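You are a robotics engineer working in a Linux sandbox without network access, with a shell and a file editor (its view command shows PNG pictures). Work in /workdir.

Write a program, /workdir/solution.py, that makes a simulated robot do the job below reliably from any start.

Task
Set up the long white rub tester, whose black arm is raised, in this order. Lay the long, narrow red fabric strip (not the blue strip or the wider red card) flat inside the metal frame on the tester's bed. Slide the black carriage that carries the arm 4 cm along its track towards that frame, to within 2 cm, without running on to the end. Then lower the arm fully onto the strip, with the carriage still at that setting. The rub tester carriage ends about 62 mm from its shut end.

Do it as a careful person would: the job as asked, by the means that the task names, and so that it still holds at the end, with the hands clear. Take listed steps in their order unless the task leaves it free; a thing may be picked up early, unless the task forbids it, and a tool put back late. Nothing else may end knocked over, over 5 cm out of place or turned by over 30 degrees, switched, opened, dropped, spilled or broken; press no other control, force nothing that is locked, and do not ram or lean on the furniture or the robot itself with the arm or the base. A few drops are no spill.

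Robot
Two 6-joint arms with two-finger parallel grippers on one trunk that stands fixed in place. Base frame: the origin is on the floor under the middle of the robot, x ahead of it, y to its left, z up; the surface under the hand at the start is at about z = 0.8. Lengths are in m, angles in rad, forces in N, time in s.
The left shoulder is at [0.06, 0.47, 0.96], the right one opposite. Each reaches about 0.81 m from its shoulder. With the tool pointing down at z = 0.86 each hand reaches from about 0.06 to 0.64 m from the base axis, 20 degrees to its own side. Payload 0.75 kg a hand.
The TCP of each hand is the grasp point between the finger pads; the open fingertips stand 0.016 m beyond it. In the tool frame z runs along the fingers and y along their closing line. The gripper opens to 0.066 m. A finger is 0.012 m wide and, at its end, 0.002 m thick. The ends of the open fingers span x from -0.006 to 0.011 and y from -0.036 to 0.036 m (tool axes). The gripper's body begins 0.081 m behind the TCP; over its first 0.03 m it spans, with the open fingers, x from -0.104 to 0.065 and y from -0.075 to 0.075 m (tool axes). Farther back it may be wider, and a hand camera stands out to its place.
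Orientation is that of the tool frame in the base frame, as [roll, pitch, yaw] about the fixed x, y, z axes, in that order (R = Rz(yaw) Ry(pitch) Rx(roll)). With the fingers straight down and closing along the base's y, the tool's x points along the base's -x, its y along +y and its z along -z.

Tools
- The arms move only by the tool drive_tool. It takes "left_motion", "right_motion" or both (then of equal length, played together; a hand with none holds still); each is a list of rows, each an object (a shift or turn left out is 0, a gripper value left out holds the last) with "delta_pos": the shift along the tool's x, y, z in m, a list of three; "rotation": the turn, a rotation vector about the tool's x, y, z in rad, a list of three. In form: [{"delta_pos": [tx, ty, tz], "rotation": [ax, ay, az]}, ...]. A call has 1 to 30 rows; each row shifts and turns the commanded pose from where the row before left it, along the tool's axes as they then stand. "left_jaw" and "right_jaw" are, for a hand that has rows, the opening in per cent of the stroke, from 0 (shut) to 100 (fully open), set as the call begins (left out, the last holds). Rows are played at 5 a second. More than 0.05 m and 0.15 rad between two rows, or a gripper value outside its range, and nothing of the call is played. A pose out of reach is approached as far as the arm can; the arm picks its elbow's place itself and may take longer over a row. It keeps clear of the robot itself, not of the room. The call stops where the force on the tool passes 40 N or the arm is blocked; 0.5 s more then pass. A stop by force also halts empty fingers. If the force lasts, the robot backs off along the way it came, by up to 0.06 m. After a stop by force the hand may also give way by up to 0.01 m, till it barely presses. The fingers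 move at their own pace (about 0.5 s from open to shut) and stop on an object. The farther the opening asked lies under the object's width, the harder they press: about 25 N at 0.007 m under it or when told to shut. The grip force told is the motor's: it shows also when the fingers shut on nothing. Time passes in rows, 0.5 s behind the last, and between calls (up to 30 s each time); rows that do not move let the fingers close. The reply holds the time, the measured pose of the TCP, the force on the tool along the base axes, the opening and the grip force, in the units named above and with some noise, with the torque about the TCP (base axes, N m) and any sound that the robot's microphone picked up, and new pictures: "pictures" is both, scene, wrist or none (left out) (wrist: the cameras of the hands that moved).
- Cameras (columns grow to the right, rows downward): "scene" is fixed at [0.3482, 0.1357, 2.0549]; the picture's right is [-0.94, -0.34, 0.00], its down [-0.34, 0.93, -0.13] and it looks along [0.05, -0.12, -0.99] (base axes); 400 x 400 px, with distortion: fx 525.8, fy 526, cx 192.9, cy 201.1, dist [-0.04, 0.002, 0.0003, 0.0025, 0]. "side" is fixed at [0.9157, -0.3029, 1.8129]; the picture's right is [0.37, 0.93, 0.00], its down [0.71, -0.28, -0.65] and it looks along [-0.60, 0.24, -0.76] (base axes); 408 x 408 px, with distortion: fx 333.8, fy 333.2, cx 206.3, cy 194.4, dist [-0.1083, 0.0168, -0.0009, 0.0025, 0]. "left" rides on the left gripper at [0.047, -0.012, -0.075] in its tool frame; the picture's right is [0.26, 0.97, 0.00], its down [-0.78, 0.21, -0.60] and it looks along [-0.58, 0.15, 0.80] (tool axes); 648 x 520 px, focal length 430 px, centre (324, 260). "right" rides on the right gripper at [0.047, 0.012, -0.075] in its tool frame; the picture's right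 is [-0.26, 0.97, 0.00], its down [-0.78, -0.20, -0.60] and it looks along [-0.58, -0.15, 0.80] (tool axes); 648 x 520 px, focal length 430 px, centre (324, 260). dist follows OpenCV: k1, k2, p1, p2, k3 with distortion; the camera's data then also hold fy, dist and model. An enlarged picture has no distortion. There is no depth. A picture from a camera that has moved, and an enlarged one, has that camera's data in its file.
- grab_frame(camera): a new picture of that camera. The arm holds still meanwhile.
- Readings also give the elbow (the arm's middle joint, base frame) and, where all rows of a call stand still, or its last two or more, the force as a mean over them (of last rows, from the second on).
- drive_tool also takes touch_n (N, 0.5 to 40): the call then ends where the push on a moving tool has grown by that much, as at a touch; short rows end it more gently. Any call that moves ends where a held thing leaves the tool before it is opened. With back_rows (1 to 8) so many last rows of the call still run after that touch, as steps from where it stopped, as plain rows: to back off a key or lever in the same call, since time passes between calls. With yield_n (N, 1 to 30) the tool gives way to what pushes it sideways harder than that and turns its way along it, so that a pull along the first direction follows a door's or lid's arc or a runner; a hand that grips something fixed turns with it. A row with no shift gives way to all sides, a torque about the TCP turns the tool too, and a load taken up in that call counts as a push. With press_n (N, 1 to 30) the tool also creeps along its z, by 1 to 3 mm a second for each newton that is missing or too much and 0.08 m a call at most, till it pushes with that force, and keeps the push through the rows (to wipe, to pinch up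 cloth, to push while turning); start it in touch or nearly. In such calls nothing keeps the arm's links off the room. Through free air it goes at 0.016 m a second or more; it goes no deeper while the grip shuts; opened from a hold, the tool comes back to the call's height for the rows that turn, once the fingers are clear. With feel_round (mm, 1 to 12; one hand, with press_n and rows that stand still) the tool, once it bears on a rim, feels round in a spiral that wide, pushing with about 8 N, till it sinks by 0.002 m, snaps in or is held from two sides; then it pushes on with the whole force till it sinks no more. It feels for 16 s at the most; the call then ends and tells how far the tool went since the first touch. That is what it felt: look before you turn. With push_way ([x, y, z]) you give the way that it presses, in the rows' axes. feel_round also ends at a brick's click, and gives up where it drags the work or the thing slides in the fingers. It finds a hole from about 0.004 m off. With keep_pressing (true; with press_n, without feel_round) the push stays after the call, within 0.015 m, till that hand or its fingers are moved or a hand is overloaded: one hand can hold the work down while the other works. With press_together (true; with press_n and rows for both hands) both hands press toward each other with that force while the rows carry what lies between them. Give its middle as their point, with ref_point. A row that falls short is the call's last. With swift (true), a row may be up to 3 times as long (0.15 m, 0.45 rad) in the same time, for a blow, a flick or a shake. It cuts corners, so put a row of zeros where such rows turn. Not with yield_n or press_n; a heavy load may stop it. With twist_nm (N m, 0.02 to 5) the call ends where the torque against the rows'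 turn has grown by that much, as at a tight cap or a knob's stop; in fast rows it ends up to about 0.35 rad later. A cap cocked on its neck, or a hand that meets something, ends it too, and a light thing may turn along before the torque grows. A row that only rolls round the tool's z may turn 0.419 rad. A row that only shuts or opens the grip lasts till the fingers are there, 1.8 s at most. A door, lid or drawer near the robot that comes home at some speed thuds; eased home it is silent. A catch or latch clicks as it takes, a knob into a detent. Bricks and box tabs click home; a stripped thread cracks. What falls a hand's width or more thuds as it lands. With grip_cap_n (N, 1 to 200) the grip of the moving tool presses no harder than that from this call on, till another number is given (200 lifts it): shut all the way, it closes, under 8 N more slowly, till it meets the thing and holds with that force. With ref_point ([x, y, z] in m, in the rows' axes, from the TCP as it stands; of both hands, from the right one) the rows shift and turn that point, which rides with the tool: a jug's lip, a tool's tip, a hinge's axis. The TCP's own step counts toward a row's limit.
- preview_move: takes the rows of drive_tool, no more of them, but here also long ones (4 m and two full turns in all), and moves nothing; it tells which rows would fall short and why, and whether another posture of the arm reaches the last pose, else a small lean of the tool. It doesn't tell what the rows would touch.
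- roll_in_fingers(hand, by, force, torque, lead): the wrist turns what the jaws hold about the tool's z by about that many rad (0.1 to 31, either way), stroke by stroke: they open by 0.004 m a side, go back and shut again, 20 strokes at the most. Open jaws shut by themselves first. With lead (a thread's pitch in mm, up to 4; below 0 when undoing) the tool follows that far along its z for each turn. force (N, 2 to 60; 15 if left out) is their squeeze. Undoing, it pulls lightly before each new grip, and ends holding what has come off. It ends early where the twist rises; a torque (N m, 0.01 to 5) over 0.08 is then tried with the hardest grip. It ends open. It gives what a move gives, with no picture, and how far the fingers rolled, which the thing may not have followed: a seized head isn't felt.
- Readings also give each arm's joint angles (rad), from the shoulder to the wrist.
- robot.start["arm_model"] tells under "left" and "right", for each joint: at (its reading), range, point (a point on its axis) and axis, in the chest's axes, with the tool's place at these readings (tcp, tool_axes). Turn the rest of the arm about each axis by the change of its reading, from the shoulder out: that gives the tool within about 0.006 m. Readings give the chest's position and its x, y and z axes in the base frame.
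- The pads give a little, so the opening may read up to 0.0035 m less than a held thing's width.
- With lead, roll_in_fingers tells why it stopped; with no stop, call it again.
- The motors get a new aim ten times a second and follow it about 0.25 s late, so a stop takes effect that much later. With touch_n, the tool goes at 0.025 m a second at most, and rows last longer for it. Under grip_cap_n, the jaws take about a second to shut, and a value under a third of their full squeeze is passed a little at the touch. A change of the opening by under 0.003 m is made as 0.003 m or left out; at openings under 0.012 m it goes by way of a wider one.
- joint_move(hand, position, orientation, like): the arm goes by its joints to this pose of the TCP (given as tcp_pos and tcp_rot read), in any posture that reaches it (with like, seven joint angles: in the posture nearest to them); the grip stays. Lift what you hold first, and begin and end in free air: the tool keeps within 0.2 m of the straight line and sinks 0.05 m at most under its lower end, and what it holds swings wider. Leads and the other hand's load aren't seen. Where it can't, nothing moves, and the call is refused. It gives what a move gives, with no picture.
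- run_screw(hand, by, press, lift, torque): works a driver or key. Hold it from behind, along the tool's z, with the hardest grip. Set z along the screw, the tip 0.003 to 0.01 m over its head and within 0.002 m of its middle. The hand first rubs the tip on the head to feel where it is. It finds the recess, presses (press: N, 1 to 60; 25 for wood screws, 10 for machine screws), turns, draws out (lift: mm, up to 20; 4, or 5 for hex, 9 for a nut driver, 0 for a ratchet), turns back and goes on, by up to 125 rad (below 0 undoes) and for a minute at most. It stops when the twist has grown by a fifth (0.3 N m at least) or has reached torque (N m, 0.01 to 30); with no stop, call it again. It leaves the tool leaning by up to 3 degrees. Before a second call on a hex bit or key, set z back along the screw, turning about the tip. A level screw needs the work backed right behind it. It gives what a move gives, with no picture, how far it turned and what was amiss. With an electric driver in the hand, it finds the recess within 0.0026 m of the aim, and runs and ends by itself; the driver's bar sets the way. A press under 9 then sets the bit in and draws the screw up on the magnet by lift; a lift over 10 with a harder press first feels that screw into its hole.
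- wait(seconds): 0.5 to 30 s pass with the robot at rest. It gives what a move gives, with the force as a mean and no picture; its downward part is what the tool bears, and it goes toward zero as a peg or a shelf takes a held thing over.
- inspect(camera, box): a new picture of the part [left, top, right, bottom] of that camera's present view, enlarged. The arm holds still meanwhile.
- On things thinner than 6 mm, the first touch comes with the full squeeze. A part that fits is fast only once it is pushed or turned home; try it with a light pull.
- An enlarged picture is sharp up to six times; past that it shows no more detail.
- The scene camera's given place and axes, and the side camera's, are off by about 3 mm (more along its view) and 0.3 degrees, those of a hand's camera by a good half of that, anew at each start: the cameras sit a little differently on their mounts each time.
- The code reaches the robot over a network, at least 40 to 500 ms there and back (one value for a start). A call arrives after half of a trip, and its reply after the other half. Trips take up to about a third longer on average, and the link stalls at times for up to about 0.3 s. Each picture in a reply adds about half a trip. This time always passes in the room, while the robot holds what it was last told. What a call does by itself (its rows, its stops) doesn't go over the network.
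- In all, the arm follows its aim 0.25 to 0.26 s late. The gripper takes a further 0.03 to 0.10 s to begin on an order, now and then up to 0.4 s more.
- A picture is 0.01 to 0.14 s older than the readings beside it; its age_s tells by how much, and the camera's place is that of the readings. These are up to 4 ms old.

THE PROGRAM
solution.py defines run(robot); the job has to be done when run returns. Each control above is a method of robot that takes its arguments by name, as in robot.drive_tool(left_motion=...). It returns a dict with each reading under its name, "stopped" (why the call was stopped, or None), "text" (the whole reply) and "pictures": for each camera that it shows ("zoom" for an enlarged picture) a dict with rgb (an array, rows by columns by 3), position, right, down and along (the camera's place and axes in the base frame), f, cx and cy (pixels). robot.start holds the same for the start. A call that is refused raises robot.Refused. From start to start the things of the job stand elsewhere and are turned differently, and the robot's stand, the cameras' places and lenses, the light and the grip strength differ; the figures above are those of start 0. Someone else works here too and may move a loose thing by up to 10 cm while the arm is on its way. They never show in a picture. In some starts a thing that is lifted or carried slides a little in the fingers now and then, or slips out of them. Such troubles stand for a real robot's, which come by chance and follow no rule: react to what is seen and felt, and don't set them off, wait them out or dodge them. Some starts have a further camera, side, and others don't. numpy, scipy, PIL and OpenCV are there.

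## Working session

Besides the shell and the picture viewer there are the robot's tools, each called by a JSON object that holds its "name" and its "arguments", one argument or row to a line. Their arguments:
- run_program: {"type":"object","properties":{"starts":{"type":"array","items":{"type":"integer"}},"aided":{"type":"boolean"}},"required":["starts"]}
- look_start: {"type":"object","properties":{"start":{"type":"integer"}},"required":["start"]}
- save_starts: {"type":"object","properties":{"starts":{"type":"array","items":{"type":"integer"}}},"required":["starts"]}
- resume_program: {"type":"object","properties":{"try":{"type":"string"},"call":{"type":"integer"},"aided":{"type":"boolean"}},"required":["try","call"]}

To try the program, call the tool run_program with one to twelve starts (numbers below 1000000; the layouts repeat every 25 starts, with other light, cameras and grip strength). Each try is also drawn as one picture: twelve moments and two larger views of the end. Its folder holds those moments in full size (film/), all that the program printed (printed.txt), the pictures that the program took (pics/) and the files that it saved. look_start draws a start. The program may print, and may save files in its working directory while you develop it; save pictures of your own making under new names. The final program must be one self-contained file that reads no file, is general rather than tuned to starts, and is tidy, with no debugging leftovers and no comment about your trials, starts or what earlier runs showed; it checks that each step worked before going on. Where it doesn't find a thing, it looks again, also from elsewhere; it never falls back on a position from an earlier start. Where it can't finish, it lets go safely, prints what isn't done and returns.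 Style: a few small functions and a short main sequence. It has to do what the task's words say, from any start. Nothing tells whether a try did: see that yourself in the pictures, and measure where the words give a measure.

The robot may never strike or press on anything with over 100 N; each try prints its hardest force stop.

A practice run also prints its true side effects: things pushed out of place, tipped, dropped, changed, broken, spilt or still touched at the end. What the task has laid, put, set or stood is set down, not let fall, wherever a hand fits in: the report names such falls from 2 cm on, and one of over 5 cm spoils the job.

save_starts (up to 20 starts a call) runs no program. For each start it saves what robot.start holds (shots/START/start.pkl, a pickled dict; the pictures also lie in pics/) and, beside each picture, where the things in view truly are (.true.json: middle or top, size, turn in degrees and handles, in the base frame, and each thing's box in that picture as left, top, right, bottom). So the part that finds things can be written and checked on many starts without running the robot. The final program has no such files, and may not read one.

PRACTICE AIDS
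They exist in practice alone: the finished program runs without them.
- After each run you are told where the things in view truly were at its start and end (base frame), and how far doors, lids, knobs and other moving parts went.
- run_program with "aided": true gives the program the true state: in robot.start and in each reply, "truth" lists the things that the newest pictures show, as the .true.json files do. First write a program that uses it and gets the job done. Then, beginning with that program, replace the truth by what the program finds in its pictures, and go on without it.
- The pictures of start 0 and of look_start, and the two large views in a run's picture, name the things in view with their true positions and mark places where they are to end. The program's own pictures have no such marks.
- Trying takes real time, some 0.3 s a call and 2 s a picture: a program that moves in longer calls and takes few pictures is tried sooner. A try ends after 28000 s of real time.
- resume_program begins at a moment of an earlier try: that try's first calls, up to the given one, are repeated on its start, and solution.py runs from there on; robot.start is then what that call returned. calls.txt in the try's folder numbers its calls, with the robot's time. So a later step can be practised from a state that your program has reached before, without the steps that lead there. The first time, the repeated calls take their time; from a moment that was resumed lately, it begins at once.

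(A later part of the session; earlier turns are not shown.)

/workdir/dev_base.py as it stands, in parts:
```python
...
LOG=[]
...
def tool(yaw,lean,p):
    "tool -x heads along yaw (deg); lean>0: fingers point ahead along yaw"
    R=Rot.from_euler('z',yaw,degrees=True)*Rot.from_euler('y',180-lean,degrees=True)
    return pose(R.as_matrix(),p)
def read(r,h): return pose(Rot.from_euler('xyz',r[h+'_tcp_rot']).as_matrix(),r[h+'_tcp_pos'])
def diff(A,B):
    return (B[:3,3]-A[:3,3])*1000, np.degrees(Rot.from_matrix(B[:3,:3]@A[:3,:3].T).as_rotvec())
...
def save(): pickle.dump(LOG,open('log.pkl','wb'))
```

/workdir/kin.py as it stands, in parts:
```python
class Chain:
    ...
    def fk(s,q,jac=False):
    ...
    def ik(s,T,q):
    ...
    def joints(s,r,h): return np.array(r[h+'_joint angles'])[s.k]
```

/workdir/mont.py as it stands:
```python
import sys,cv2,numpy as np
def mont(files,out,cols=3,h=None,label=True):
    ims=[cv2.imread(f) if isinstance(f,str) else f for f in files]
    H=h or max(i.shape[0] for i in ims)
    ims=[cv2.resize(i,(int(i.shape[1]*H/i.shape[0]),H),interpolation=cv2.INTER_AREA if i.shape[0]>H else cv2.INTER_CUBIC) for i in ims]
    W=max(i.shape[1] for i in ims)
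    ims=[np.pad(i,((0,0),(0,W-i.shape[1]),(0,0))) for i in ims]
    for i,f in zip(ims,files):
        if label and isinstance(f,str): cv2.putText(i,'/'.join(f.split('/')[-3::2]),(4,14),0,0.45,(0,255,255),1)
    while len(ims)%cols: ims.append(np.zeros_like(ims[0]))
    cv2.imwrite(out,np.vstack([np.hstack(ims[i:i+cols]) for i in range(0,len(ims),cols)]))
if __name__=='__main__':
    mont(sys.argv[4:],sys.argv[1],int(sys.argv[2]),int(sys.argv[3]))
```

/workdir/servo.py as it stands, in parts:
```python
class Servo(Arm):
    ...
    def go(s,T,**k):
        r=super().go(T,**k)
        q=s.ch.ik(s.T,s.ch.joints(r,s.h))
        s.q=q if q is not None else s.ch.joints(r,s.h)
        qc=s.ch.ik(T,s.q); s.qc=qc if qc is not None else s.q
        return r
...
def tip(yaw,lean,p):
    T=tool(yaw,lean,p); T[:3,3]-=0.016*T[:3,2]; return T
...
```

View /workdir/v/a.png

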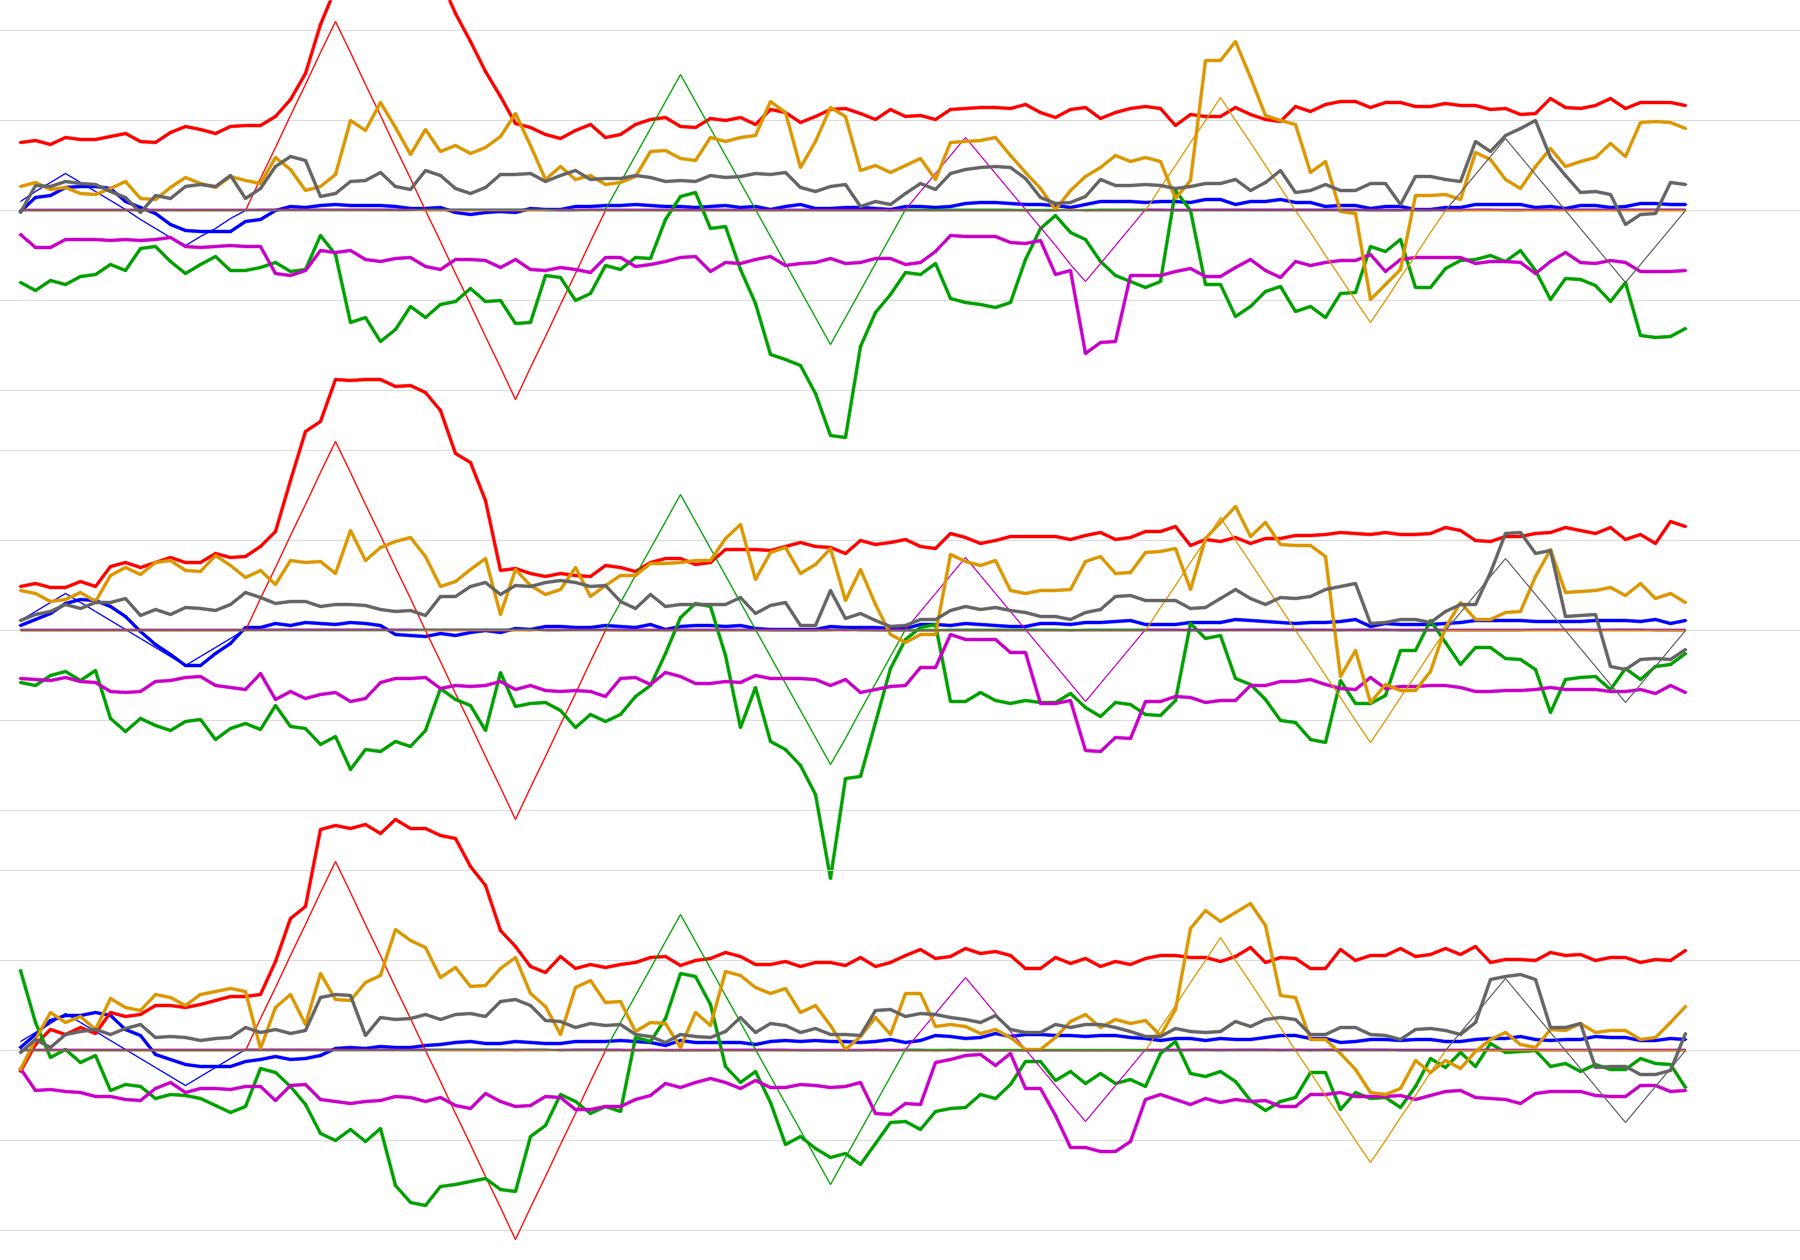

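```bash
cd /workdir; python3 - <<'E'
exec(open('dv.py').read())
st=pickle.load(open('shots/1/start.pkl','rb')); ch=Chain(st,'right')
q0=ch.ik(tool(90,28,[0.55,-0.135,0.96]),np.radians([27,44,51,23,73,-67]))
for n in (1,2,3):
    o=pickle.load(open(f'runs/009_start{n}/id.pkl','rb'))
    E=np.array([np.r_[diff(ch.fk(q0+np.radians(a[1])),ch.fk(q0+np.radians(a[2])))] for a in o])
    J=np.array([a[0] for a in o])
    for j in range(6): print(n,j,'mean',np.round(E[J==j].mean(0),1),'sd',np.round(E[J==j].std(0),2),'step sd',np.round(np.diff(E[J==j],axis=0).std(0),2))
E
cat > servo2.py <<'E'
class Sv(Arm):
    def __init__(s,robot,h):
        super().__init__(robot,h)
        s.ch=Chain(robot.start,h); s.q=s.ch.joints(s.r,h); s.T=s.cmd.copy()
    def to(s,T,n=1,tol=1.5,**k):
        for i in range(n):
            e=diff(s.T,s.cmd)
            C=T.copy()
            if np.linalg.norm(T[:3,3]-s.T[:3,3])<0.045:
                d=e[0]/1000; d[2]=np.clip(d[2],-0.01,0.008)
                C[:3,3]+=d; C[:3,:3]=Rot.from_rotvec(np.radians(e[1])*0.7).as_matrix()@T[:3,:3]
            s.go(C,still=2,**k)
            m=diff(T,s.T); print('      miss',np.round(m[0],1),np.round(m[1],1))
            if np.linalg.norm(m[0])<tol: break
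E
cat > exp.py <<'E'
def run(robot):
    tr=robot.start['truth']; tr=tr['things'] if isinstance(tr,dict) else tr
    bed=np.array([t for t in tr if t['name']=='rub tester bed'][0]['top'])
    s=[t for t in tr if t['name']=='rub specimen'][0]
    c=np.array(s['centre']); c[2]=0.8
    yaw=(s['yaw']+65)%180-65
    R=Sv(robot,'right'); L=28
    h=np.array([np.cos(np.radians(yaw)),np.sin(np.radians(yaw)),0]); up=np.array([0,0,1.])
    R.to(tip(yaw,10,c-0.05*h+0.13*up),pic='wrist',tag='s0')
    R.to(tip(yaw,L,c-0.085*h+0.085*up),pic='wrist',tag='s1')
    R.to(tip(yaw,L,c-0.03*h+0.045*up),pic='wrist',tag='s2')
    R.to(tip(yaw,L,c+0.022*up),n=2,pic='wrist',tag='s3')
    LOG.append(('z','right',None,robot.inspect(camera='right',box=[140,100,480,372])))
    R.to(tip(yaw,L,c+0.13*up),tag='up')
    h=np.array([0,1.,0])
    R.to(tip(90,10,bed-0.06*h+0.14*up),pic='wrist',tag='f0')
    R.to(tip(90,L,bed-0.085*h+0.085*up),pic='wrist',tag='f1')
    R.to(tip(90,L,bed-0.03*h+0.045*up),pic='wrist',tag='f2')
    R.to(tip(90,L,bed+0.025*up),n=2,pic='wrist',tag='f3')
    R.to(tip(90,L,bed+0.015*up),n=2,pic='wrist',tag='f4')
    LOG.append(('z','right',None,robot.inspect(camera='right',box=[140,100,480,372])))
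    save()
E
python3 - <<'E'
s=open('/workdir/servo.py').read()
open('/workdir/servo2.py','a').write(s[s.index('def tip'):])
E
cat dev_base.py kin.py servo2.py exp.py > solution.py
```

```text
1 0 mean [ 1.5 -0.3 -5.2 -0.5  0.3 -0.1] sd [0.92 0.98 1.11 0.09 0.15 0.17] step sd [0.45 0.57 0.31 0.05 0.08 0.13]
1 1 mean [  1.3  -1.  -13.1  -1.1   1.1  -0. ] sd [0.58 0.38 9.75 0.45 0.88 0.15] step sd [0.63 0.34 2.84 0.17 0.3  0.11]
1 2 mean [ 1.2 -0.8 -5.8 -0.8  0.5  0.1] sd [0.78 0.46 1.75 0.14 0.27 0.1 ] step sd [0.61 0.33 1.23 0.11 0.2  0.07]
1 3 mean [ 0.8 -1.  -8.5 -1.   0.6  0. ] sd [0.56 0.71 1.34 0.24 0.18 0.05] step sd [0.47 0.73 1.09 0.26 0.17 0.06]
1 4 mean [ 1.  -0.7 -8.1 -0.9  0.6  0. ] sd [0.5  0.25 1.91 0.08 0.15 0.18] step sd [0.64 0.31 1.68 0.1  0.16 0.18]
1 5 mean [ 1.  -0.8 -7.9 -0.9  0.7 -0. ] sd [0.45 0.24 1.49 0.07 0.16 0.18] step sd [0.54 0.32 0.67 0.1  0.19 0.18]
2 0 mean [ 1.4 -1.1 -2.9 -0.7  0.1  0. ] sd [0.48 0.73 0.31 0.05 0.06 0.12] step sd [0.35 0.5  0.26 0.04 0.06 0.1 ]
2 1 mean [  1.5  -1.1 -12.5  -1.1   1.   -0. ] sd [0.34 0.44 9.46 0.39 0.89 0.19] step sd [0.35 0.31 3.06 0.17 0.32 0.11]
2 2 mean [ 1.  -0.9 -4.9 -0.8  0.4  0.1] sd [0.85 0.54 3.2  0.19 0.3  0.09] step sd [0.57 0.35 1.86 0.11 0.17 0.08]
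2 3 mean [ 0.6 -0.9 -7.5 -0.9  0.6  0.1] sd [0.38 0.67 1.24 0.23 0.1  0.09] step sd [0.46 0.54 0.81 0.2  0.14 0.1 ]
2 4 mean [ 0.8 -0.8 -8.5 -1.   0.6  0. ] sd [0.54 0.31 2.17 0.1  0.14 0.16] step sd [0.69 0.28 1.5  0.11 0.18 0.17]
2 5 mean [ 0.3 -0.9 -9.6 -1.   0.7  0.1] sd [0.25 0.13 0.96 0.04 0.13 0.18] step sd [0.32 0.18 1.12 0.05 0.16 0.18]
3 0 mean [-0.6 -0.6 -2.9 -0.6  0.3  0.2] sd [0.68 1.14 0.23 0.06 0.06 0.16] step sd [0.4  0.68 0.21 0.06 0.07 0.14]
3 1 mean [  1.1  -0.7 -12.8  -1.1   1.1   0. ] sd [0.73 0.76 8.99 0.41 0.77 0.16] step sd [0.7  0.44 2.98 0.2  0.35 0.15]
3 2 mean [-0.1 -0.4 -8.5 -0.8  0.7  0.1] sd [1.13 0.43 1.76 0.15 0.34 0.11] step sd [0.76 0.45 1.34 0.13 0.22 0.11]
3 3 mean [ 0.2  0.  -8.8 -0.9  0.6  0. ] sd [0.6  0.61 0.55 0.18 0.13 0.06] step sd [0.33 0.65 0.43 0.19 0.1  0.05]
3 4 mean [-0.4 -0.5 -9.5 -0.9  0.8  0.1] sd [0.66 0.29 1.14 0.09 0.15 0.13] step sd [0.77 0.32 0.88 0.1  0.18 0.13]
3 5 mean [ -0.3  -0.3 -10.6  -0.9   0.8   0. ] sd [0.37 0.17 0.52 0.07 0.12 0.16] step sd [0.35 0.16 0.15 0.06 0.12 0.2 ]
```

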